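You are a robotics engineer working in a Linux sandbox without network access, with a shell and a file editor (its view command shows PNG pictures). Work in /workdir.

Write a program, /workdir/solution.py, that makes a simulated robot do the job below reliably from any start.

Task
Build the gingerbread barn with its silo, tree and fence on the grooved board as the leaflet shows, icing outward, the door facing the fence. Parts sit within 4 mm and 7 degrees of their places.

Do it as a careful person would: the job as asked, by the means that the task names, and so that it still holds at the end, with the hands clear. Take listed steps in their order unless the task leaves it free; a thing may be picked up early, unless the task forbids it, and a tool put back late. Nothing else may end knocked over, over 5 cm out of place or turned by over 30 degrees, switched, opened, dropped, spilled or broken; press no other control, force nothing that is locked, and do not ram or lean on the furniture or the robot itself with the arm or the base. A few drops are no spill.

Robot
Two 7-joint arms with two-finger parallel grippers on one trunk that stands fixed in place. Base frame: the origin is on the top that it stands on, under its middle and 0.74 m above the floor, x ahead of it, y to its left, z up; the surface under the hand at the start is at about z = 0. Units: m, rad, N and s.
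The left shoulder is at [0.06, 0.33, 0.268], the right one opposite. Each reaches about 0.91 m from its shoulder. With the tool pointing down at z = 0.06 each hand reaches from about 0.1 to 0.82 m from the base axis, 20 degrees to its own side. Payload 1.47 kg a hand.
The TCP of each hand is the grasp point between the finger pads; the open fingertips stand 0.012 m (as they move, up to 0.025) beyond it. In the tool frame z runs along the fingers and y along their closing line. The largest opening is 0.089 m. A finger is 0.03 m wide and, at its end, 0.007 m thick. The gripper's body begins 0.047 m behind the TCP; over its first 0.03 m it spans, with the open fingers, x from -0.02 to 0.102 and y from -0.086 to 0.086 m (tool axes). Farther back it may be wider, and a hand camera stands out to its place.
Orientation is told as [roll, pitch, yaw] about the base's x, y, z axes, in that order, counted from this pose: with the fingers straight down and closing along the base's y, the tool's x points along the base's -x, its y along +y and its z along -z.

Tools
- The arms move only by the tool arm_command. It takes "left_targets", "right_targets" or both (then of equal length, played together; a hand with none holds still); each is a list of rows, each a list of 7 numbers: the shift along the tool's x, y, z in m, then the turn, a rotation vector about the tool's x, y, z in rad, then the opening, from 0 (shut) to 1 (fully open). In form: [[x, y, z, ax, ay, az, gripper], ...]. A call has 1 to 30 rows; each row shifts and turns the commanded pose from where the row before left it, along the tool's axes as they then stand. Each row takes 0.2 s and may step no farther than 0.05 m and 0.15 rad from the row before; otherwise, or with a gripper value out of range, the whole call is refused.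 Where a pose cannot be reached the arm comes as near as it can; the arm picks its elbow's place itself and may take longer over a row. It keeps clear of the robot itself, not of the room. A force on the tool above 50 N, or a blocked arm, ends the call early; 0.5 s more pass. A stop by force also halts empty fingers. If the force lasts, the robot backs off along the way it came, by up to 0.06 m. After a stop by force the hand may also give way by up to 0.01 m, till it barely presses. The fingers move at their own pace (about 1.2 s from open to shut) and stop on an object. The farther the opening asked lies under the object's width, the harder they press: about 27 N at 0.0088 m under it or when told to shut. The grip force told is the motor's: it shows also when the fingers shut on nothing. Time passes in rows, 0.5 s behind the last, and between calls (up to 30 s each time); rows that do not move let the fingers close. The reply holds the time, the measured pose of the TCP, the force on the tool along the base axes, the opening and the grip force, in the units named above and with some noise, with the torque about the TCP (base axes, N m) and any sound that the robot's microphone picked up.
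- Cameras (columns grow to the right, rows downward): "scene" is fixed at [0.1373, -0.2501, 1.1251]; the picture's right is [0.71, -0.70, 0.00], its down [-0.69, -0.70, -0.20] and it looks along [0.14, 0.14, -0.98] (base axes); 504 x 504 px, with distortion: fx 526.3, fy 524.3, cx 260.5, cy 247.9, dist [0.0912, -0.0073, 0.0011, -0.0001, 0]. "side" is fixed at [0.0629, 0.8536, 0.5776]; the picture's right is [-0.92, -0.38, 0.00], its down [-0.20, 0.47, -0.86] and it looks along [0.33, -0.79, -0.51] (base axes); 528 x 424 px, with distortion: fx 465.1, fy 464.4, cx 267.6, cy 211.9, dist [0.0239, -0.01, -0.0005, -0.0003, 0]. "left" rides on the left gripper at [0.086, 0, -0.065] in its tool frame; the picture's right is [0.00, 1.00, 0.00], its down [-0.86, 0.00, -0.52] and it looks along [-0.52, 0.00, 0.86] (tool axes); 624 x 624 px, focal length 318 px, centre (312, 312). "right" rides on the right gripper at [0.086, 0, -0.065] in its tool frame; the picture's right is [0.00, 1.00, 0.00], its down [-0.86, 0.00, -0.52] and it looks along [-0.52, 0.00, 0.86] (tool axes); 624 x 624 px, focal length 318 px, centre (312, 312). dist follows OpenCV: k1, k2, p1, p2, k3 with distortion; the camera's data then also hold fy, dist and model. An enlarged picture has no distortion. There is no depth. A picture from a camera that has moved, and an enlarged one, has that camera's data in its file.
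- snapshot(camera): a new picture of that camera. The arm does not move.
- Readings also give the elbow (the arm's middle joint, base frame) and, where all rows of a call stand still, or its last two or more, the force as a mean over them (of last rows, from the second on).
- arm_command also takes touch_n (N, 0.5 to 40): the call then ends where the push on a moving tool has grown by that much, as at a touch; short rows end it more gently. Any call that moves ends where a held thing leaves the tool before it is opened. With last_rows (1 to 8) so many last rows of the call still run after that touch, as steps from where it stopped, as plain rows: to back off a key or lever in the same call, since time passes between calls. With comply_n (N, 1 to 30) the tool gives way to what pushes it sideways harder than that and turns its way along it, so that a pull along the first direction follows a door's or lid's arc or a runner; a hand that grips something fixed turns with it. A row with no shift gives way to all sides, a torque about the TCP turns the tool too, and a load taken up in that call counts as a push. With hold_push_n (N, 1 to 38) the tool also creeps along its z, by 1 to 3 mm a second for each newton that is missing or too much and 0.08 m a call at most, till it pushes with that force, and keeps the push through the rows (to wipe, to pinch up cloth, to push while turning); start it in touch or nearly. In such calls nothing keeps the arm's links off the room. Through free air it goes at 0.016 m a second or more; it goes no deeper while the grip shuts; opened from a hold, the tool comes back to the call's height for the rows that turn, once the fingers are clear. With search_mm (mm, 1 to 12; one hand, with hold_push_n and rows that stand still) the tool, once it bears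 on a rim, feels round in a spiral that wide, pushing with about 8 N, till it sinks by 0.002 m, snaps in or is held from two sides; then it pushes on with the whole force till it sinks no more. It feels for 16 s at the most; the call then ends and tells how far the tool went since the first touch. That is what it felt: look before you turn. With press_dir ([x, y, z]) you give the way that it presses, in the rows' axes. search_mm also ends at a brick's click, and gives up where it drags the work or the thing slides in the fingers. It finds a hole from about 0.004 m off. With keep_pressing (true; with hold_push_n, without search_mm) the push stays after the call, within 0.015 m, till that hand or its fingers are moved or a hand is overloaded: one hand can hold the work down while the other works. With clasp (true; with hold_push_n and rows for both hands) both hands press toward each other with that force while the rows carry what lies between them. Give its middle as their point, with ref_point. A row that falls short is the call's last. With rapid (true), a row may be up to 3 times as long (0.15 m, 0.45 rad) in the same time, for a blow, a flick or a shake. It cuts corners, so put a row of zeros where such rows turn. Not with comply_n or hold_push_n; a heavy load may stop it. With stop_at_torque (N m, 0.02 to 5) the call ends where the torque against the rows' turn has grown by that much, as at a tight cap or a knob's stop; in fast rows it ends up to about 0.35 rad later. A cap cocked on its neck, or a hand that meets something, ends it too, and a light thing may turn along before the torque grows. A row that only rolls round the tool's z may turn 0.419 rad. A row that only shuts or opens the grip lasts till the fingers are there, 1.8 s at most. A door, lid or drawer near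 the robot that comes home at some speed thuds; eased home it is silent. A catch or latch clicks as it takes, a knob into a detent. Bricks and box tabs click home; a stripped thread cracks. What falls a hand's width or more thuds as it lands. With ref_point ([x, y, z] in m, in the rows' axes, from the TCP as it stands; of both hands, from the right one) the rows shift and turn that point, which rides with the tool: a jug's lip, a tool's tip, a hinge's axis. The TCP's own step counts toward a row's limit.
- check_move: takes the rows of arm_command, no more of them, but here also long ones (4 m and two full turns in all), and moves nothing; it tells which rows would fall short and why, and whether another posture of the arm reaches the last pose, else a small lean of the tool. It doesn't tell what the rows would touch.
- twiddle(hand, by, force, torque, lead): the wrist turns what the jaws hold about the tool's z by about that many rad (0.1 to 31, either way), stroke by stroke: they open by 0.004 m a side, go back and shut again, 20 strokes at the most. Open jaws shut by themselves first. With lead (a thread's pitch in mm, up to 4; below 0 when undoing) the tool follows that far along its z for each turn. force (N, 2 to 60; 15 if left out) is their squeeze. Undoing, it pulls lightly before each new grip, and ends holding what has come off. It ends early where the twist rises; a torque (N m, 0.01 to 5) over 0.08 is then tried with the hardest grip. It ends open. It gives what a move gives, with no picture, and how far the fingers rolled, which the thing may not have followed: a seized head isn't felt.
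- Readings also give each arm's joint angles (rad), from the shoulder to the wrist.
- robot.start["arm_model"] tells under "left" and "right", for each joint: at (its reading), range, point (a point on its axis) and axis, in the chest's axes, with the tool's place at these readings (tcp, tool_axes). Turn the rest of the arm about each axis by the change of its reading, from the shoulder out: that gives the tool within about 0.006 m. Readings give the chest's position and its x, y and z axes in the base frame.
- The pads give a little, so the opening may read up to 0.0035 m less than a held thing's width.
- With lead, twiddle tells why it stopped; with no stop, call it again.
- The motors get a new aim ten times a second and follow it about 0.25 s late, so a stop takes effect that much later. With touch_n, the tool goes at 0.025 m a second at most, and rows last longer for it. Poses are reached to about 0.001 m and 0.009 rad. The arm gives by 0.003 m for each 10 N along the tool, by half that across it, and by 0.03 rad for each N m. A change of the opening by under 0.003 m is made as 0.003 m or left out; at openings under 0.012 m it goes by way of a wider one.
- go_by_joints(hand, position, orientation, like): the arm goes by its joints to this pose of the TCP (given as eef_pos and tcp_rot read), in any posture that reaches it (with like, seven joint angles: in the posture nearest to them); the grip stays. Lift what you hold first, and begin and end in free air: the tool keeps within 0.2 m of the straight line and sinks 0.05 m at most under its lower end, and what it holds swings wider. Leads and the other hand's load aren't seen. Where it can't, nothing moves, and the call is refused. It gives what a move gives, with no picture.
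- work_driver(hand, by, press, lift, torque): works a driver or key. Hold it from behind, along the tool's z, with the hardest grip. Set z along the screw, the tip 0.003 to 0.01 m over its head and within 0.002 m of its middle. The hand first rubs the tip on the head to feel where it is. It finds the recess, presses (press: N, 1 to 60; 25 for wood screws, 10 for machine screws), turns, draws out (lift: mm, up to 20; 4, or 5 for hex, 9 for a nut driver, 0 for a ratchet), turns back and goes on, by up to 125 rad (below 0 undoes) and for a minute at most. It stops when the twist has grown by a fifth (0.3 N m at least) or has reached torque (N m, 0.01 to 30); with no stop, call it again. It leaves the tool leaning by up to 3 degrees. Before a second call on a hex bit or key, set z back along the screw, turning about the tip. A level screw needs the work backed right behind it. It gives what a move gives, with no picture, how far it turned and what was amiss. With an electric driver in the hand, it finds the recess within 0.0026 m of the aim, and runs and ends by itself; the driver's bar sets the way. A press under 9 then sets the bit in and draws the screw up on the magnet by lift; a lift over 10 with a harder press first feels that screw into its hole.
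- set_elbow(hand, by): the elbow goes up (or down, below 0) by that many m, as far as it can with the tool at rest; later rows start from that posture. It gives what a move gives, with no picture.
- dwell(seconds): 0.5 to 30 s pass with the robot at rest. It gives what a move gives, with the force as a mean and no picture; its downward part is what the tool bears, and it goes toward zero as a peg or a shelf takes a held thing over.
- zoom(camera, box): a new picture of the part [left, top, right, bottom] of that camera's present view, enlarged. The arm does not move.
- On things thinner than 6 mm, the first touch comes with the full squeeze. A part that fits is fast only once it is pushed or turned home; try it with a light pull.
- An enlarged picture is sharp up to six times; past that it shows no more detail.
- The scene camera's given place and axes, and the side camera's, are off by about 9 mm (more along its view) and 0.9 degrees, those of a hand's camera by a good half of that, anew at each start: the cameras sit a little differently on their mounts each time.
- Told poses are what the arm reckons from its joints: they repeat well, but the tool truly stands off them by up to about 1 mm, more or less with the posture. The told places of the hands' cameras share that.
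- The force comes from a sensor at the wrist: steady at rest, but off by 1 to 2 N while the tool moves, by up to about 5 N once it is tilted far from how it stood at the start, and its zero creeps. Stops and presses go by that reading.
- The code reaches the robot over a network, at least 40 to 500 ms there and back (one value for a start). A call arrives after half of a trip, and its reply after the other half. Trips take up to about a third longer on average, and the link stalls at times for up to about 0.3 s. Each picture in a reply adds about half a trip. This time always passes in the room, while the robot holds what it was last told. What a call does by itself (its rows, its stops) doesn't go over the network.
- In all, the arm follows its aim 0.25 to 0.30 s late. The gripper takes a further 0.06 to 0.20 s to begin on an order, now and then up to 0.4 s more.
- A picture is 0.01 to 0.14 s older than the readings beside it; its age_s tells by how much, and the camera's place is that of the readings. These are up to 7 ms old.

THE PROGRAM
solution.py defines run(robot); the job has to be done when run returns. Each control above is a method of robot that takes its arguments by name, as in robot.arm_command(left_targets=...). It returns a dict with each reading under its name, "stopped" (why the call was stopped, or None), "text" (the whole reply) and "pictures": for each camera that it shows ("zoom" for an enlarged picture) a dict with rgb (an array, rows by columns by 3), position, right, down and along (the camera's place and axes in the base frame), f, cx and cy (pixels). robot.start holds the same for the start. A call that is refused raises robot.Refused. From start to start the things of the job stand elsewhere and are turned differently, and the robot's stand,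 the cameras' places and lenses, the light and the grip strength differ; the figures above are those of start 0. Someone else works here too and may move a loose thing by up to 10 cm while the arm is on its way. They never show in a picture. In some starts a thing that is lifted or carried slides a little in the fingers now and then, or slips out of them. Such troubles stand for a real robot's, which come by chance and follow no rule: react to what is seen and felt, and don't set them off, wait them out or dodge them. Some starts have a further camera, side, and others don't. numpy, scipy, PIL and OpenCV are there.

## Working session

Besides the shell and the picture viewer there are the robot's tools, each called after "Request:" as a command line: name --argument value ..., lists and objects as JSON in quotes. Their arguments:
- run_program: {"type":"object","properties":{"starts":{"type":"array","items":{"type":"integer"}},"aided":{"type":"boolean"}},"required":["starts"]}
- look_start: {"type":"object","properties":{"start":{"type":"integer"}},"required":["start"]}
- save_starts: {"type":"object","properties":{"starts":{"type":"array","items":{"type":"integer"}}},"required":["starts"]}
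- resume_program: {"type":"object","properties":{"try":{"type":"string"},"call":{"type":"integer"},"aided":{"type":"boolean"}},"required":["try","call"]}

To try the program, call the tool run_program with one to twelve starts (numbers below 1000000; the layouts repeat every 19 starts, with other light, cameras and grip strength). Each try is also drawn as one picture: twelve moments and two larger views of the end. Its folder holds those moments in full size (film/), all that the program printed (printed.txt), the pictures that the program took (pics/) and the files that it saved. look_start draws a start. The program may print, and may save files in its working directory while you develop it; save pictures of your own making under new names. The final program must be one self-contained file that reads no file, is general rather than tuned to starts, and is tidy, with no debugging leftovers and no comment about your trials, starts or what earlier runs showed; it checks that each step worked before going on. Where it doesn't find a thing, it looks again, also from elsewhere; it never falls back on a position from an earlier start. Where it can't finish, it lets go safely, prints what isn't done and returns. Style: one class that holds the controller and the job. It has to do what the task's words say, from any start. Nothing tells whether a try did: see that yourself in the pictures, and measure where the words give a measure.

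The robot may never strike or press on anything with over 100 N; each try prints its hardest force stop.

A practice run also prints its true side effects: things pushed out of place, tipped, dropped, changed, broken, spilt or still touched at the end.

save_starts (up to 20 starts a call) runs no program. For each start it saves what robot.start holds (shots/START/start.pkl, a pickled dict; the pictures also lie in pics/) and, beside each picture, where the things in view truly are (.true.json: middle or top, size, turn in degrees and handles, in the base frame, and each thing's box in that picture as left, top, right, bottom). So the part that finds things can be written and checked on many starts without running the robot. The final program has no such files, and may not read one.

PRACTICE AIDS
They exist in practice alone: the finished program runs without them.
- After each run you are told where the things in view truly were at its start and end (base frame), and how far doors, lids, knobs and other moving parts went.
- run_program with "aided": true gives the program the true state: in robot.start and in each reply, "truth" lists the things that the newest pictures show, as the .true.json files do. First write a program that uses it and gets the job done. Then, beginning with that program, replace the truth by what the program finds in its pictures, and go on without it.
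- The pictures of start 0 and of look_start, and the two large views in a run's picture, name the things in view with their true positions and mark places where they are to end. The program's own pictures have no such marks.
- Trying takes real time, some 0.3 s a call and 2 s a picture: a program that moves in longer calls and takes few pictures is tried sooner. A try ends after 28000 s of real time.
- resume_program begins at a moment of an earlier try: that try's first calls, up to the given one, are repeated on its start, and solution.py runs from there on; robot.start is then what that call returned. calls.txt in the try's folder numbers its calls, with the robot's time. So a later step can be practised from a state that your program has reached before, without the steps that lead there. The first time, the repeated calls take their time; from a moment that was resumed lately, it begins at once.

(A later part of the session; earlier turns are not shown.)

```bash
cd /workdir && wc -l dev/*.py && sed -n 1,330p dev/main.py
```

```text
    82 dev/base.py
    20 dev/chroma.py
   165 dev/debug.py
    27 dev/drawlay.py
    59 dev/dry.py
     9 dev/ed.py
    44 dev/fitboard.py
    57 dev/fitparts.py
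    19 dev/kin.py
    15 dev/layouts.py
   949 dev/main.py
   787 dev/main_v1.py
    13 dev/mont.py
    16 dev/r2.py
     6 dev/r3.py
    21 dev/rect.py
    37 dev/replay.py
    13 dev/show.py
   113 dev/vis.py
     1 dev/x1.py
    27 dev/x_acc.py
    35 dev/x_grip.py
    21 dev/x_grip2.py
    38 dev/x_grip3.py
  2574 total
"""Builds the gingerbread barn with its silo, tree and fence on the grooved board."""
from itertools import product
from types import SimpleNamespace

import cv2
import numpy as np
from numpy.linalg import inv, norm
from scipy.ndimage import maximum_filter1d
from scipy.spatial.transform import Rotation

MM = 0.001
DEG = np.pi / 180
UP = np.array([0.0, 0.0, 1.0])
HANDS = ("left", "right")
TOOL_DOWN = np.diag([-1.0, 1.0, -1.0, 1.0])
FULL_OPENING = 0.0889
CLEAR_HEIGHT, FLYING_HEIGHT = 0.145, 0.43
SIDES = {"left": 1, "right": -1}
MAP_ORIGIN, MAP_SIZE, MAP_CELL = np.array([-0.2, -0.9]), (100, 180), 0.01
LOOKOUTS = ((-55, 0.30, 55), (-45, 0.44, 215), (-10, 0.42, 180), (40, 0.38, 200), (45, 0.28, 315), (84, 0.36, 180))

# The kit, in mm. Places are in the board's frame: x to the right, y to the back.
FLOOR = 8
BARN = (-38, 24)
GABLE_OFFSET, WALL_OFFSET = 47.25, 41.75
SILO_PLACE, TREE_PLACE, FENCE_PLACE = (74.1, 46), (76.3, -40.2), (-38, -72.3)
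PEAK, PITCH = 98, 40 * DEG
RACK_FLOOR, RACK_SLOTS = 6, (-52, 0, 52)
ORDER = ("window gable", "door gable", "wall", "roof", "stick", "silo", "dome", "fence", "tree")
PLATES = ("gable", "wall", "tree")


def unit(vectors):
    return vectors / np.maximum(norm(vectors, axis=-1, keepdims=True), 1e-12)


def ramp(value, zero, one):
    return np.clip((value - zero) / (one - zero), 0, 1)


def wrap(angle):
    return (angle + np.pi) % (2 * np.pi) - np.pi


def frame(place=(0, 0, 0), turn=(0, 0, 0)):
    """A 4 x 4 pose from a place and a rotation vector."""
    pose = np.eye(4)
    pose[:3, :3] = cv2.Rodrigues(np.array(turn, float))[0]
    pose[:3, 3] = place
    return pose


def spot(x=0, y=0, z=0, yaw=0, pitch=0):
    """A pose from a place in mm, a turn about z and then one about the new y."""
    return frame(np.array([x, y, z]) * MM, yaw * UP) @ frame(turn=(0, pitch, 0))


def turn_of(pose):
    return Rotation.from_matrix(pose[:3, :3]).as_rotvec()


def apply(pose, points):
    return np.asarray(points) @ pose[:3, :3].T + pose[:3, 3]


def heading(pose):
    return np.arctan2(-pose[0, 1], pose[1, 1])


def circle(radius, z, middle=(0, 0), corners=24):
    angles = np.arange(corners) * 2 * np.pi / corners
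    return np.c_[middle[0] + radius * np.cos(angles), middle[1] + radius * np.sin(angles), np.full(corners, z)]


def block(x0, x1, y0, y1, z0, z1):
    return [[(x0, y0, z), (x1, y0, z), (x1, y1, z), (x0, y1, z)] for z in (z0, z1)]


def biscuit(outline):
    return [[(x, y, z) for x, z in outline] for y in (-3.5, 3.5)]


def turned(profile):
    return [(circle(*low), circle(*high)) for low, high in zip(profile, profile[1:])]


def kerb(middle, inner, outer):
    (x, y), (a, b), (c, d) = middle, inner, outer
    return [block(x + x0, x + x1, y + y0, y + y1, FLOOR, 20)
            for x0, x1, y0, y1 in ((-c, c, b, d), (-c, c, -d, -b), (-c, -a, -b, b), (a, c, -b, b))]


def make_shape(solids, paints, bevel=0.0, spacing=2.0):
    """A union of convex solids, each given by its two end faces in mm, with points along its edges."""
    paints = [paints] * len(solids) if isinstance(paints, str) else paints
    planes, samples, corners = [], [], []
    for ends, paint in zip(solids, paints):
        low, high = np.array(ends, float) * MM
        count = len(low)
        cap = np.cross(low[1] - low[0], low[2] - low[1])
        normals = unit(np.vstack([np.cross(np.roll(low, -1, 0) - low, high - low), cap, cap]))
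        anchors = np.vstack([low, low[0], high[0]])
        normals *= np.sign(((anchors - (low + high).mean(0) / 2) * normals).sum(1))[:, None]
        planes.append(np.c_[normals, -(normals * anchors).sum(1)])
        corners += [low, high]
        for i in range(count):
            j = (i + 1) % count
            for a, b, face, side in ((low[i], low[j], count, i), (high[i], high[j], count + 1, i),
                                     (low[j], high[j], i, j)):
                steps = max(1, int(norm(b - a) / (spacing * MM)))
                samples += [(a + (k + 0.5) / steps * (b - a), unit(b - a), normals[face], normals[side], paint)
                            for k in range(steps)]
    shape = SimpleNamespace(planes=np.vstack(planes), starts=np.cumsum([0] + [len(p) for p in planes[:-1]]),
                            corners=np.vstack(corners), bevel=bevel * MM, paint=paints[0])
    points, along, first, second, paint = (np.array(column) for column in zip(*samples))
    exposed = np.minimum(gap(shape, points + 5e-4 * first - 2e-4 * second),
                         gap(shape, points + 5e-4 * second - 2e-4 * first)) > -1e-5
    keep = exposed | ((first * second).sum(1) > 0.7)
    shape.points, shape.along, shape.paints = points[keep], along[keep], paint[keep]
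    shape.first, shape.second = first[keep], second[keep]
    shape.skin = np.vstack([shape.points, shape.corners])
    shape.middle = (shape.corners.min(0) + shape.corners.max(0)) / 2
    shape.radius = norm(shape.corners - shape.middle, axis=1).max()
    return shape


def gap(shape, points):
    """How far each point lies outside the shape; below zero inside."""
    depths = points @ shape.planes[:, :3].T + shape.planes[:, 3]
    return np.maximum.reduceat(depths, shape.starts, axis=1).min(1)


def blocked(shape, points, eye, slack=3e-4):
    """Whether the shape cuts the line from each point to the eye."""
    near = points @ shape.planes[:, :3].T + shape.planes[:, 3] + slack
    fall = near - (shape.planes[:, :3] @ eye + shape.planes[:, 3] + slack)
    fall[np.abs(fall) < 1e-12] = 1e-12
    cut = near / fall
    enter = np.maximum.reduceat(np.where(fall > 0, cut, 0), shape.starts, axis=1)
    leave = np.minimum.reduceat(np.where(fall < 0, cut, 1), shape.starts, axis=1)
    return (np.maximum(enter, 0) < np.minimum(leave, 1)).any(1)


def fingertip(opening):
    """How far the fingertips stand beyond the TCP at an opening, both in mm."""
    return 24.7 - (opening / 2 - 9) ** 2 / 99


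def hand_shape(opening):
    """The gripper with its camera and wrist in the tool frame, at an opening in mm."""
    half, tip = opening / 2, fingertip(opening)
    knuckle = [(half, tip - 39), (half + 13, tip - 39), (54 + 0.38 * opening, -38 - 0.35 * opening), (40, -95)]
    solids = [[block(-23, 23, -51, 51, -47, 0)[0], block(-38, 38, -51, 51, -160, 0)[0]],
              block(-57, -30, -15, 15, -125, -80), [circle(55, z, corners=8) for z in (-160, -280)]]
    for s in (-1, 1):
        solids += [block(-15.5, 15.5, s * half, s * (half + 7), tip - 40, tip),
                   block(-9, 9, s * (half + 7), s * (half + 13), tip - 40, tip - 8),
                   [[(x, s * y, z) for y, z in knuckle] for x in (-14, 14)]]
    return solids


def kit_shapes():
    """Every kind of thing in the kit. Plates stand on z = 0 with their iced face toward -y."""
    down, out = np.array([np.cos(PITCH), -np.sin(PITCH)]), np.array([np.sin(PITCH), np.cos(PITCH)])
    eave, shoulder = np.array([0, PEAK]) + 71 * down, (45, PEAK - 45 * np.tan(PITCH))
    gable = [biscuit([(-45, 0), (45, 0), shoulder, (0, PEAK), (-45, shoulder[1])])]
    for piece in ([(45, 38.3), (56.2, 42.3), eave, shoulder],
                  [(56.2, 42.3), eave + 7 * out + 5.5 * down, eave + 7 * out, eave]):
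        gable += [biscuit([(s * x, z) for x, z in piece]) for s in (-1, 1)]
    tree = [block(-10, 10, -3.5, 3.5, 0, 17.5), biscuit([(-14.2, 55.6), (14.2, 55.6), (0, 77)])]
    tree += [biscuit([(-a, low), (a, low), (b, high), (-b, high)])
             for a, low, b, high in ((27.4, 17.5, 11.5, 37.5), (21.4, 37.5, 6.8, 55.6))]
    board = [block(-115, 115, -92, 92, 0, FLOOR - 0.6),
             block(BARN[0] - 37.5, BARN[0] + 37.5, BARN[1] - 43, BARN[1] + 43, FLOOR, 20)]
    board += kerb(BARN, (46, 51.5), (49.4, 55)) + kerb(TREE_PLACE, (10.75, 4.25), (14.3, 7.7))
    board += kerb(FENCE_PLACE, (35, 4.25), (38.3, 7.7))
    rims = [(circle(19.5, z, SILO_PLACE), circle(24.3, z, SILO_PLACE)) for z in (FLOOR, 20)]
    board += [[(inner[i - 1], outer[i - 1], outer[i], inner[i]) for inner, outer in rims] for i in range(24)]
    rack = [block(-49.7, 49.7, -68, 68, 0, RACK_FLOOR)]
    rack += [block(-50, 50, y + s * 4.5, y + s * 10.8, RACK_FLOOR, 18) for y in RACK_SLOTS for s in (-1, 1)]
    rest = [block(-18, 18, -40, 40, 0, 5)]
    rest += [block(s * 6.2, s * 18, t * 30, t * 40, 5, 19.2) for s in (-1, 1) for t in (-1, 1)]
    dome = turned([(19.8, 6.8), (20.1, 14), (18.6, 20), (15.5, 25), (10.8, 28.5), (3, 30.2)])
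    return {
        "board": make_shape(board, "white"),
        "rack": make_shape(rack, "blue", 0.8),
        "rest": make_shape(rest, "blue", 0.8),
        "gable": make_shape(gable, "biscuit", 0.8),
        "wall": make_shape([block(-42.75, 42.75, -3.5, 3.5, 0, 56.1)], "biscuit", 0.8),
        "fence": make_shape([block(-34, 34, -3.5, 3.5, 0, 38.1)], "biscuit", 0.8),
        "tree": make_shape(tree, "biscuit", 0.8),
        "roof": make_shape([block(-34.6, 34.6, -59.1, 59.1, 0, 6.7)] + turned([(10, 6.7), (9.6, 19), (6.8, 23.5)]),
                           ["biscuit", "red", "red"], 0.5),
        "stick": make_shape([[circle(6.05, y)[:, [0, 2, 1]] for y in (-55.4, 55.4)]], "white"),
        "silo": make_shape(turned([(19.1, 0), (19.1, 86.3)]), "biscuit"),
        "dome": make_shape(dome + turned([(9, 0), (9, 6.8)]), "red"),
    }


class Trouble(Exception):
    """A step that did not go as meant."""


class BarnBuilder:
    """Drives both arms, keeps a model of the kit up to date from the cameras, and does the job."""

    def __init__(self, robot):
        self.robot = robot
        self.readings = dict(robot.start)
        chest = np.array(robot.start["chest position"])
        self.shoulder = {h: (chest + robot.start["arm_model"][h]["point"][0])[:2] for h in HANDS}
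        self.grip = {h: 1.0 for h in HANDS}
        self.load = {h: None for h in HANDS}
        self.nominal_mount = frame((0.086, 0, -0.065), (0, -31.15 * DEG, 0)) @ frame(turn=90 * DEG * UP)
        self.mount = {h: self.nominal_mount for h in HANDS}
        self.table = {h: 0.0 for h in HANDS}
        self.shapes = kit_shapes()
        self.hand_shapes = {}
        self.things = []
        self.board = None
        self.heights = np.zeros(MAP_SIZE)

    # ------------------------------------------------------------------ motion

    def tool(self, hand):
        pose = frame(self.readings[hand + "_eef_pos"])
        pose[:3, :3] = Rotation.from_euler("xyz", self.readings[hand + "_tcp_rot"]).as_matrix()
        return pose @ TOOL_DOWN

    def opening(self, hand):
        return self.readings[hand + "_opening"] / MM

    def hand_model(self, opening):
        """The hand's shape for sight lines, and points on it and on its camera for clearances."""
        key = int(round(opening))
        if key not in self.hand_shapes:
            shape = make_shape(hand_shape(key), "black", spacing=6)
            camera = make_shape([block(75, 108, -14, 14, -102, -66)], "black", spacing=6)
            shape.skin = np.vstack([shape.skin, camera.skin])
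            self.hand_shapes[key] = shape
        return self.hand_shapes[key]

    def rows(self, hand, poses, step=0.04, swing=0.14, start=None):
        """Rows that take the tool from where it stands through the poses."""
        rows, last = [], self.tool(hand) if start is None else start
        for pose in poses:
            shift, turn = pose[:3, 3] - last[:3, 3], turn_of(inv(last) @ pose)
            count = max(1, int(np.ceil(max(norm(shift) / step, norm(turn) / swing))))
            for k in range(count):
                axes = (last @ frame(turn=turn * k / count))[:3, :3]
                rows.append([*map(float, axes.T @ shift / count), *map(float, turn / count), self.grip[hand]])
            last = pose
        return rows

    def send(self, hand, rows, **options):
        """Plays rows; tells why they were stopped, or None."""
        for first in range(0, len(rows), 30):
            reply = self.robot.arm_command(**{hand + "_targets": rows[first:first + 30]}, **options)
            self.readings.update(reply)
            if reply["stopped"]:
                return reply["stopped"]
        return None

    def still(self, hand, count):
        return [[0.0] * 6 + [self.grip[hand]]] * count

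    def move(self, hand, poses, step=0.04, **options):
        """Moves through the poses and comes to rest; raises Trouble unless the last one is reached."""
        for way in (poses, poses[-1:]):
            stopped = self.send(hand, self.rows(hand, way, step) + self.still(hand, 2), **options)
            miss = inv(poses[-1]) @ self.tool(hand)
            if not stopped and norm(miss[:3, 3]) < 0.003 and norm(turn_of(miss)) < 0.03:
                return
            if stopped or norm(miss[:3, 3]) > 0.03:
                break
        raise Trouble(f"the {hand} hand did not arrive ({stopped or 'out of reach'})")

    def set_opening(self, hand, opening):
        self.grip[hand] = float(np.clip(opening * MM / FULL_OPENING, 0, 1))
        self.send(hand, self.still(hand, 1))
        self.send(hand, self.still(hand, 2))

    def azimuth(self, hand, pose):
        x, y = pose[:2, 3] - self.shoulder[hand]
        return np.arctan2(y, x)

    def wrist(self, hand):
        """The tool's heading against the arm's, counted from the wrist's one end stop to the other."""
        rough = np.pi + self.readings[hand + "_joint angles"][6] * SIDES[hand]
        tool = self.tool(hand)
        return rough + wrap(heading(tool) - self.azimuth(hand, tool) - rough)

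    def post(self, hand, azimuth, radius, height, wrist):
        """A pose with the fingers down, by the arm's azimuth and reach and the wrist's angle."""
        return frame((*self.shoulder[hand], height), azimuth * UP) @ frame((radius, 0, 0), wrist * UP) @ TOOL_DOWN

    def post_over(self, hand, pose):
        """Azimuth, radius, height and wrist angle of the high post from which a pose is best come to."""
        wrist_pose = pose @ spot(z=-247)
        azimuth = self.azimuth(hand, wrist_pose)
        radius = np.clip(norm(wrist_pose[:2, 3] - self.shoulder[hand]), 0.3, 0.45)
        return azimuth, radius, FLYING_HEIGHT, np.clip((heading(pose) - azimuth) % (2 * np.pi), 0.2, 2 * np.pi - 0.2)

    def headroom(self, points):
        """How far the lowest of the points stays above whatever stands about besides the kit."""
        cells = np.clip(np.round((points[:, :2] - MAP_ORIGIN) / MAP_CELL), 0, np.array(MAP_SIZE) - 1).astype(int)
        heights = self.heights[cells[:, 0], cells[:, 1]]
        return np.where(heights > 0, points[:, 2] - heights, 1).min()

    def raised(self, pose, skin):
        """The pose lifted clear of the kit: upward, or back along the tool where it leans away from a near base."""
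        rise = max(0, CLEAR_HEIGHT - apply(pose, skin)[:, 2].min())
        outward = min((pose[:2, 3] - base for base in self.shoulder.values()), key=norm)
        leans_away = norm(outward) < 0.24 and pose[:2, 2] @ unit(outward) < -0.15
        return frame(rise * (pose[:3, 2] / pose[2, 2] if leans_away else UP)) @ pose

    def route(self, hand, start, goal, wrist, cargo=None):
        """Poses up, across and down, round the arm's own base and the way that the wrist can turn."""
        skin = self.hand_model(40).skin if cargo is None else np.vstack([self.hand_model(40).skin, cargo])
        ends = [self.raised(pose, skin) for pose in (start, goal)]
        wanted = (heading(goal) - self.azimuth(hand, ends[1])) % (2 * np.pi)
        choices = [w for w in wanted + 2 * np.pi * np.array([-1, 0, 1]) if -0.2 < w < 2 * np.pi + 0.2]
        final = min(choices, key=lambda w: abs(w - wrist))
        first = wrist + wrap(self.azimuth(hand, start) - self.azimuth(hand, ends[0]))
        yaws = (first + self.azimuth(hand, ends[0]), final + self.azimuth(hand, ends[1]))
        tilts = [frame(turn=-yaw * UP) @ frame(turn=turn_of(pose)) for yaw, pose in zip(yaws, ends)]
        radii = [norm(pose[:2, 3] - self.shoulder[hand]) for pose in ends]
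        heights = [pose[2, 3] for pose in ends]
        poses = [ends[0]]
        for t in np.linspace(0, 1, 9)[1:]:
```

```bash
cd /workdir && sed -n 330,660p dev/main.py
```

```text
        for t in np.linspace(0, 1, 9)[1:]:
            outward = (1 - t) * ends[0][:2, 3] + t * ends[1][:2, 3] - self.shoulder[hand]
            least = min(0.28, radii[0] + 0.8 * t, radii[1] + 0.8 * (1 - t))
            climb = min(1, 2 * t) if heights[1] > heights[0] else max(0, 2 * t - 1)
            place = np.append(self.shoulder[hand] + unit(outward) * max(norm(outward), least),
                              (1 - climb) * heights[0] + climb * heights[1])
            share = np.clip(t * 1.6 - 0.3, 0, 1) if min(radii) < 0.25 else t
            lean = tilts[0] @ frame(turn=share * turn_of(inv(tilts[0]) @ tilts[1]))
            poses.append(frame(place, (yaws[0] + share * (yaws[1] - yaws[0])) * UP) @ lean)
        rises = np.array([max(0, 0.025 - self.headroom(apply(pose, skin))) for pose in poses])
        rises = maximum_filter1d(rises, 3)
        return [frame(rise * UP) @ pose for rise, pose in zip(rises, poses)] + [goal], final

    def can_reach(self, hand, poses):
        try:
            reply = self.robot.check_move(**{hand + "_targets": self.rows(hand, poses, 4, 4)})
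        except self.robot.Refused:
            return False
        return "fall short" not in reply["text"]

    def cargo(self, hand):
        load = self.load[hand]
        return None if load is None else apply(load.held, load.shape.corners)

    def climb(self, hand):
        """Takes the hand up to where nothing stands in its way."""
        tool = self.tool(hand)
        if tool[2, 3] > FLYING_HEIGHT - 0.02:
            return
        wrist = np.clip(self.wrist(hand), 0.2, 2 * np.pi - 0.2)
        goal = self.post(hand, *self.post_over(hand, tool)[:3], wrist)
        way = self.route(hand, tool, goal, self.wrist(hand), self.cargo(hand))[0]
        if not self.can_reach(hand, way):
            way = [way[0], way[0] @ spot(z=-60)]
        self.move(hand, way)

    def fly(self, hand, azimuth, radius, height, wrist):
        """Goes by the joints to a high post and comes there with the elbow upright; tells whether it could."""
        self.climb(hand)
        start = self.azimuth(hand, self.tool(hand))
        for stop in np.linspace(start, azimuth, 2 + int(abs(azimuth - start) / 1.2))[1:]:
            pose = self.post(hand, stop, radius, height, wrist)
            like = [-SIDES[hand] * stop, -0.3, 0, 1.8, 0, 1.3, SIDES[hand] * (wrist - np.pi)]
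            try:
                reply = self.robot.go_by_joints(hand=hand, position=pose[:3, 3].tolist(), like=[*map(float, like)],
                                                orientation=[0.0, 0.0, float(heading(pose))])
            except self.robot.Refused as refusal:
                self.note("refused", refusal)
                return False
            self.readings.update(reply)
            if reply["stopped"]:
                raise Trouble(f"the {hand} hand did not arrive ({reply['stopped']})")
        return True

    def way_to(self, hand, goal):
        """A way to the goal that the arm can follow, or None; for a far goal the hand first flies over it."""
        near = abs(self.azimuth(hand, goal) - self.azimuth(hand, self.tool(hand))) < 0.5
        for flying in (False, True) if near or self.load[hand] else (True,):
            if not flying or self.fly(hand, *self.post_over(hand, goal)):
                way = self.route(hand, self.tool(hand), goal, self.wrist(hand), self.cargo(hand))[0]
                if self.can_reach(hand, way):
                    return way
        return None

    def travel(self, hand, goal):
        way = self.way_to(hand, goal)
        if way is None:
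            raise Trouble(f"the {hand} hand finds no way")
        self.move(hand, way)

    def park(self, hand):
        """Swings the arm out to its own side, high above everything."""
        post = SIDES[hand] * 84 * DEG, 0.42, 0.48, np.pi
        if norm(self.tool(hand) - self.post(hand, *post)) > 0.1 and not self.fly(hand, *post):
            raise Trouble(f"the {hand} arm cannot get out of the way")

    def make_room(self, hand):
        self.park(HANDS[1 - HANDS.index(hand)])

    # ------------------------------------------------------------------ seeing

    def make_view(self, picture, pose):
        """A picture with its camera and with maps of how much each pixel looks like each material."""
        rgb = cv2.GaussianBlur(picture["rgb"].astype(np.float32), (0, 0), 0.8)
        logs = np.log(rgb + 8)
        warm, yellow = logs[..., 0] - logs[..., 1], logs[..., 1] - logs[..., 2]
        maps = {"biscuit": ramp(warm - 0.1 * yellow, 0.2, 0.33) * ramp(warm - 0.5 * yellow, 0.6, 0.4),
                "red": ramp(warm - 0.5 * yellow, 0.4, 0.7),
                "blue": ramp(warm + yellow, -0.1, -0.3),
                "white": rgb.min(2) / 255}
        return SimpleNamespace(pose=pose, f=picture["f"], centre=np.array([picture["cx"], picture["cy"]]) - 0.5,
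                               rgb=rgb, maps=maps, size=np.array(rgb.shape[1::-1]), hand=None)

    def project(self, view, points):
        local = (points - view.pose[:3, 3]) @ view.pose[:3, :3]
        return local[..., :2] / np.maximum(local[..., 2:], 1e-3) * view.f + view.centre

    def look(self, hand, points=None, margin=0.012):
        """A picture from a hand's camera, enlarged on the points if there are any."""
        tool = self.tool(hand)
        whole = self.robot.start["pictures"][hand]
        width = whole["rgb"].shape[0]
        side = width
        if points is not None:
            lens = SimpleNamespace(pose=tool @ self.mount[hand], f=whole["f"],
                                   centre=np.array([whole["cx"], whole["cy"]]))
            cloud = np.vstack([points + sign * margin * axis for axis in np.eye(3) for sign in (-1, 1)])
            pixels = np.clip(self.project(lens, cloud), 0, width)
            side = int(np.clip(np.ptp(pixels, axis=0).max(), width / 6, width))
        if side > 0.9 * width:
            picture = self.robot.snapshot(camera=hand)["pictures"][hand]
        else:
            left, top = np.clip((pixels.min(0) + pixels.max(0) - side) / 2, 0, width - side).astype(int).tolist()
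            picture = self.robot.zoom(camera=hand, box=[left, top, left + side, top + side])["pictures"]["zoom"]
        axes = np.c_[picture["right"], picture["down"], picture["along"]] @ self.nominal_mount[:3, :3].T
        tool[:3, :3] = Rotation.from_matrix(axes).as_matrix()
        view = self.make_view(picture, tool @ self.mount[hand])
        view.hand, view.tool, view.fingers = hand, tool, self.hand_model(self.opening(hand))
        return view

    def outline(self, view, thing, pose):
        """The thing's edge points that should show: their paints, places, outward and running directions."""
        shape, eye = thing.shape, apply(inv(pose), view.pose[:3, 3])
        rays = unit(eye - shape.points)
        facing, other = (rays * shape.first).sum(1), (rays * shape.second).sum(1)
        creased = thing.kind == "board"
        chosen = np.flatnonzero((shape.first[:, 2] > 0.9) & (facing > 0) if creased else facing * other < 0)
        points, rays, first, second = shape.points[chosen], rays[chosen], shape.first[chosen], shape.second[chosen]
        across = unit(np.cross(shape.along[chosen], rays))
        across *= np.sign((across * (second + first * (facing[chosen] * other[chosen] < 0)[:, None])).sum(1))[:, None]
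        if creased:
            shown = ~blocked(shape, points + 2e-4 * first, eye, 1e-5)
        else:
            shown = ~blocked(shape, points + 8e-4 * across - 0.2 * rays, eye)
            rounding = ((first + second) * across).sum(1) / (1 + (first * second).sum(1)) - 1
            points = points - shape.bevel * rounding[:, None] * across
        points, across, rays = apply(pose, points), across @ pose[:3, :3].T, rays @ pose[:3, :3].T
        pixels = self.project(view, points)
        shown &= ((pixels > 3) & (pixels < view.size - 4)).all(1)
        screens = [(t.shape, t.pose) for t in self.things if t is not thing and t.pose is not None]
        for screen, place in screens + ([(view.fingers, view.tool)] if view.hand else []):
            sight = apply(place, screen.middle) - points
            near = shown & (norm(np.cross(sight, rays), axis=1) < screen.radius + 0.003)
            if near.any():
                behind = 0.3 * (screen.paint == shape.paint)
                for side in (-1e-3, 1e-3):
                    probe = points[near] + side * across[near] - behind * rays[near]
                    shown[near] &= ~blocked(screen, apply(inv(place), probe), apply(inv(place), view.pose[:3, 3]))
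        chosen = chosen[shown]
        return shape.paints[chosen], points[shown], across[shown], shape.along[chosen] @ pose[:3, :3].T

    def measure(self, view, thing, pose, reach):
        """For each outline point: place, outward direction, offset of the edge seen there, and trust in it."""
        paints, points, across, along = self.outline(view, thing, pose)
        if len(points) == 0:
            return points, across, np.zeros(0), np.zeros(0)
        pixels = self.project(view, points)
        tangent = unit(self.project(view, points + 1e-4 * along) - pixels)
        normal = tangent[:, ::-1] * (-1, 1)
        scale = ((self.project(view, points + 1e-4 * across) - pixels) * normal).sum(1) / 1e-4
        normal, scale = normal * np.sign(scale)[:, None], np.maximum(np.abs(scale), 1)
        half = int(np.clip(reach * np.median(scale), 3, 90)) + 4
        steps = np.arange(-half, half + 1)
        line = pixels[:, None] + steps[None, :, None] * normal[:, None]
        grids = [(line + k * tangent[:, None]).astype(np.float32) for k in (-1.5, 0, 1.5)]

        def profile(image):
            return sum(cv2.remap(image, g, None, cv2.INTER_LINEAR, borderMode=cv2.BORDER_REPLICATE) for g in grids) / 3

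        colours = profile(view.rgb)
        slope = norm(colours[:, 4:-2] - colours[:, 2:-4], axis=2)
        likeness = sum(profile(view.maps[p]) * (paints == p)[:, None] for p in set(paints))
        drop = np.clip(likeness[:, :-6] - likeness[:, 6:], 0, 1)
        crest = np.zeros(slope.shape, bool)
        crest[:, 1:-1] = (slope[:, 1:-1] >= slope[:, :-2]) & (slope[:, 1:-1] > slope[:, 2:])
        merit = crest * np.sqrt(slope * drop) * np.exp(-0.5 * (steps[3:-3] / np.maximum(reach * scale, 2)[:, None]) ** 2)
        row, best = np.arange(len(points)), np.clip(merit.argmax(1), 1, slope.shape[1] - 2)
        before, top, after = slope[row, best - 1], slope[row, best], slope[row, best + 1]
        fine = np.clip(0.5 * (before - after) / np.minimum(before - 2 * top + after, -1e-6), -1, 1)
        trust = crest[row, best] * ramp(drop[row, best], 0.05, 0.3) * ramp(top, 4, 20)
        return points, across, (steps[3:-3][best] + fine) / scale, trust

    @staticmethod
    def levers(points, across, pose):
        """How far each edge point goes outward as a frame shifts along and turns about its own axes."""
        return np.c_[across @ pose[:3, :3], np.cross(points - pose[:3, 3], across) @ pose[:3, :3]]

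    @staticmethod
    def solve(levers, offsets, trust, reach, spread, so_far):
        """The robust least-squares step, held toward the first guess as tightly as the spread says."""
        step, hold = np.zeros(len(spread)), np.asarray(spread, float) ** -2
        for _ in range(8):
            weights = trust / (1 + ((offsets - levers @ step) / (0.4 * reach)) ** 2) ** 2 / 5e-4 ** 2
            step = np.linalg.solve(levers.T @ (levers * weights[:, None]) + np.diag(hold),
                                   levers.T @ (weights * offsets) - hold * so_far)
        return step

    def fit(self, views, thing, pose, spread, reach=0.006, pivot=None):
        """Fits the thing's outline to the pictures; gives its pose and the share of the outline that agrees.

        The spread tells how far the pivot may shift and turn, and how much the thing may be squashed along its y.
        """
        pivot = pose if pivot is None else pivot
        inside, total = inv(pivot) @ pose, np.zeros(7)
        for span in np.geomspace(max(reach, 0.002), 0.001, 7):
            now = pivot @ frame(total[:3], total[3:6])
            squashed = now @ np.diag([1, 1 + np.clip(total[6], -0.3, 0.3), 1, 1]) @ inside
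            found = [self.measure(view, thing, squashed, span) for view in views]
            points, across, offsets, trust = (np.concatenate(column) for column in zip(*found))
            levers = np.c_[self.levers(points, across, now), (across @ now[:3, 1]) * apply(inv(now), points)[:, 1]]
            step = self.solve(levers, offsets, trust, span, spread, total)
            total += step
        slack = max(6e-4, 0.8 * norm(pose[:3, 3] - views[0].pose[:3, 3]) / views[0].f)
        agree = (trust > 0.3) & (np.abs(offsets - levers @ step) < slack)
        return pivot @ frame(total[:3], total[3:6]) @ inside, agree.sum() / max(len(agree), 25)

    def visit(self, hand, thing, stands, distance):
        """Takes a picture of the thing from the first stand that is free; a stand is heading, bearing and slant."""
        middle = apply(thing.pose, thing.shape.middle)
        for yaw, bearing, slant in stands:
            eye = middle + distance * apply(spot(yaw=bearing, pitch=slant), UP)
            pose = spot(yaw=yaw, pitch=-max(0, slant - 30 * DEG)) @ TOOL_DOWN
            pose[:3, 3] = eye - pose[:3, :3] @ self.mount[hand][:3, 3]
            free = self.strain(hand, pose) < 50 and self.headroom(apply(pose, self.hand_model(40).skin)) > 0.02
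            way = self.way_to(hand, pose) if free else None
            if way:
                self.move(hand, way)
                return self.look(hand, self.corners(thing), 0.025)
        return None

    def calibrate(self, hand):
        """Finds how the camera sits on the hand, from pictures of the board from all round."""
        self.make_room(hand)
        base, views = self.azimuth(hand, self.board.pose), []
        plan = [(40, 50, 0.32), (100, -40, 0.40), (160, 60, 0.33), (205, -70, 0.39), (260, 40, 0.38), (320, -60, 0.33)]
        for wrist, aside, distance in plan if self.wrist(hand) < np.pi else plan[::-1]:
            stands = [(base + wrist * DEG, base + (wrist + 180 + turn) * DEG, slant * DEG)
                      for slant in (28, 15) for turn in (aside, -aside, 0)]
            views.append(self.visit(hand, self.board, stands, distance))
        views = [view for view in views if view]
        if len(views) < 3:
            raise Trouble(f"the {hand} camera cannot get round the board")
        self.adjust_mount(hand, views)

    def adjust_mount(self, hand, views):
        """Fits the camera's mount and the board's pose to all the pictures together."""
        board = self.board
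        first_pose, first_mount, total = frame(-board.pose[2, 3] * UP) @ board.pose, self.mount[hand], np.zeros(12)
        spread = [0.02, 0.02, 0.0003, 1e-4, 1e-4, 0.1] + [0.006] * 3 + [0.012] * 3
        for span in np.geomspace(0.016, 0.001, 14):
            pose, levers, offsets, trusts = first_pose @ frame(total[:3], total[3:6]), [], [], []
            for view in views:
                view.pose = view.tool @ first_mount @ frame(total[6:9], total[9:])
                points, across, offset, trust = self.measure(view, board, pose, span)
                levers.append(np.c_[self.levers(points, across, pose), -self.levers(points, across, view.pose)])
                offsets.append(offset)
                trusts.append(trust)
            offsets, trusts = np.concatenate(offsets), np.concatenate(trusts)
            total += self.solve(np.vstack(levers), offsets, 0.2 * trusts, span, spread, total)
        agreement = np.mean((trusts > 0.3) & (np.abs(offsets) < 6e-4))
        self.note("calibrated", hand, len(views), agreement, total)
        if agreement < 0.5:
            raise Trouble(f"the {hand} camera's pictures of the board do not agree")
        self.mount[hand], self.table[hand] = first_mount @ frame(total[6:9], total[9:]), total[2]
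        self.shift(board, first_pose @ frame(total[:3], total[3:6]))

    def note(self, *words):
        pass

    # ------------------------------------------------------------------ the kit

    def add(self, name, kind, pose, base=None):
        thing = SimpleNamespace(name=name, kind=kind, shape=self.shapes[kind], pose=pose, base=base,
                                held=None, grasp=None, seat=None, stays=[])
        self.things.append(thing)
        return thing

    def shift(self, thing, pose):
        """Gives a thing a new pose; what stands on it goes along."""
        for other in self.things:
            if other.base is thing and other.pose is not None:
                other.pose = pose @ inv(thing.pose) @ other.pose
        thing.pose = pose

    def corners(self, thing):
        return apply(thing.pose, thing.shape.corners)

    def refine(self, views, thing, reach=0.006):
        """Fits a thing near where it is thought to be; keeps the pose if the outline agrees."""
        start, lean, give = thing.pose, 0.002, 1e-4
        if thing.base is None:
            start = spot(*thing.pose[:2, 3] / MM, self.table[views[0].hand] / MM, heading(thing.pose))
        elif thing.kind in PLATES:
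            lean, give = 0.02, 0.1
        pose, support = self.fit(views, thing, start, [0.01, 0.01, 0.0003, lean, 0.002, 0.1, give], reach)
        self.note("refine", thing.name, support, (pose[:3, 3] - thing.pose[:3, 3]), turn_of(pose @ inv(thing.pose)))
        found = support > (0.4 if thing.kind in ("board", "rack", "rest") else 0.6)
        if found:
            self.shift(thing, pose if thing.base else spot(*pose[:3, 3] / MM, heading(pose)))
        return found

    def grasps(self, kind):
        """Ways to hold a kind of part: the tool in the part's frame, width, opening to come in with, and cost."""
        all_round = range(0, 360, 30)
        tips, width, squeeze, spare, yaws, leans = {
            "gable": (62, 7, 3, 15, (0, 180), (20, 35, 50)),
            "wall": (32, 7, 3, 15, (0, 180), (20, 35)),
            "tree": (42, 7, 3, 15, (0, 180), (20, 35)),
            "fence": (17, 68, 4.6, 14, (90, 270), (12, 25)),
            "roof": (8.7, 20, 3.8, 16, all_round, (15, 28)),
            "stick": (-4, 12, 4, 14, (90, 270), (15,)),
            "silo": (54, 38, 4.2, 16, all_round, (15, 30, 45)),
            "dome": (7.8, 40, 5, 16, all_round, (15, 28)),
        }[kind]
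        return [SimpleNamespace(width=width, squeeze=squeeze, opening=width + spare, cost=abs(lean) / 20,
                                pose=spot(z=tips + 0.1 * abs(lean), yaw=yaw * DEG, pitch=lean * DEG)
                                @ spot(-9.5 * np.sign(lean), z=fingertip(width)) @ TOOL_DOWN)
                for yaw in yaws for lean in (0, *leans, *np.negative(leans))]

    def seats(self, part):
        """Where the part may go, in the board's frame: pose, way out, and depth of the guided stretch."""
        def seat(pose, depth, turns=(0,), out=UP, lead=0 * UP):
            return [SimpleNamespace(base=self.board, pose=pose @ spot(yaw=turn * DEG), depth=depth * MM, out=out,
                                    lead=lead) for turn in turns]

        def built(kind):
            return [inv(self.board.pose) @ t.pose for t in self.things if t.kind == kind and t.seat and t is not part]

        x, y = BARN
        if part.kind == "gable":
            side = 1 if part.name == "window gable" else -1
```

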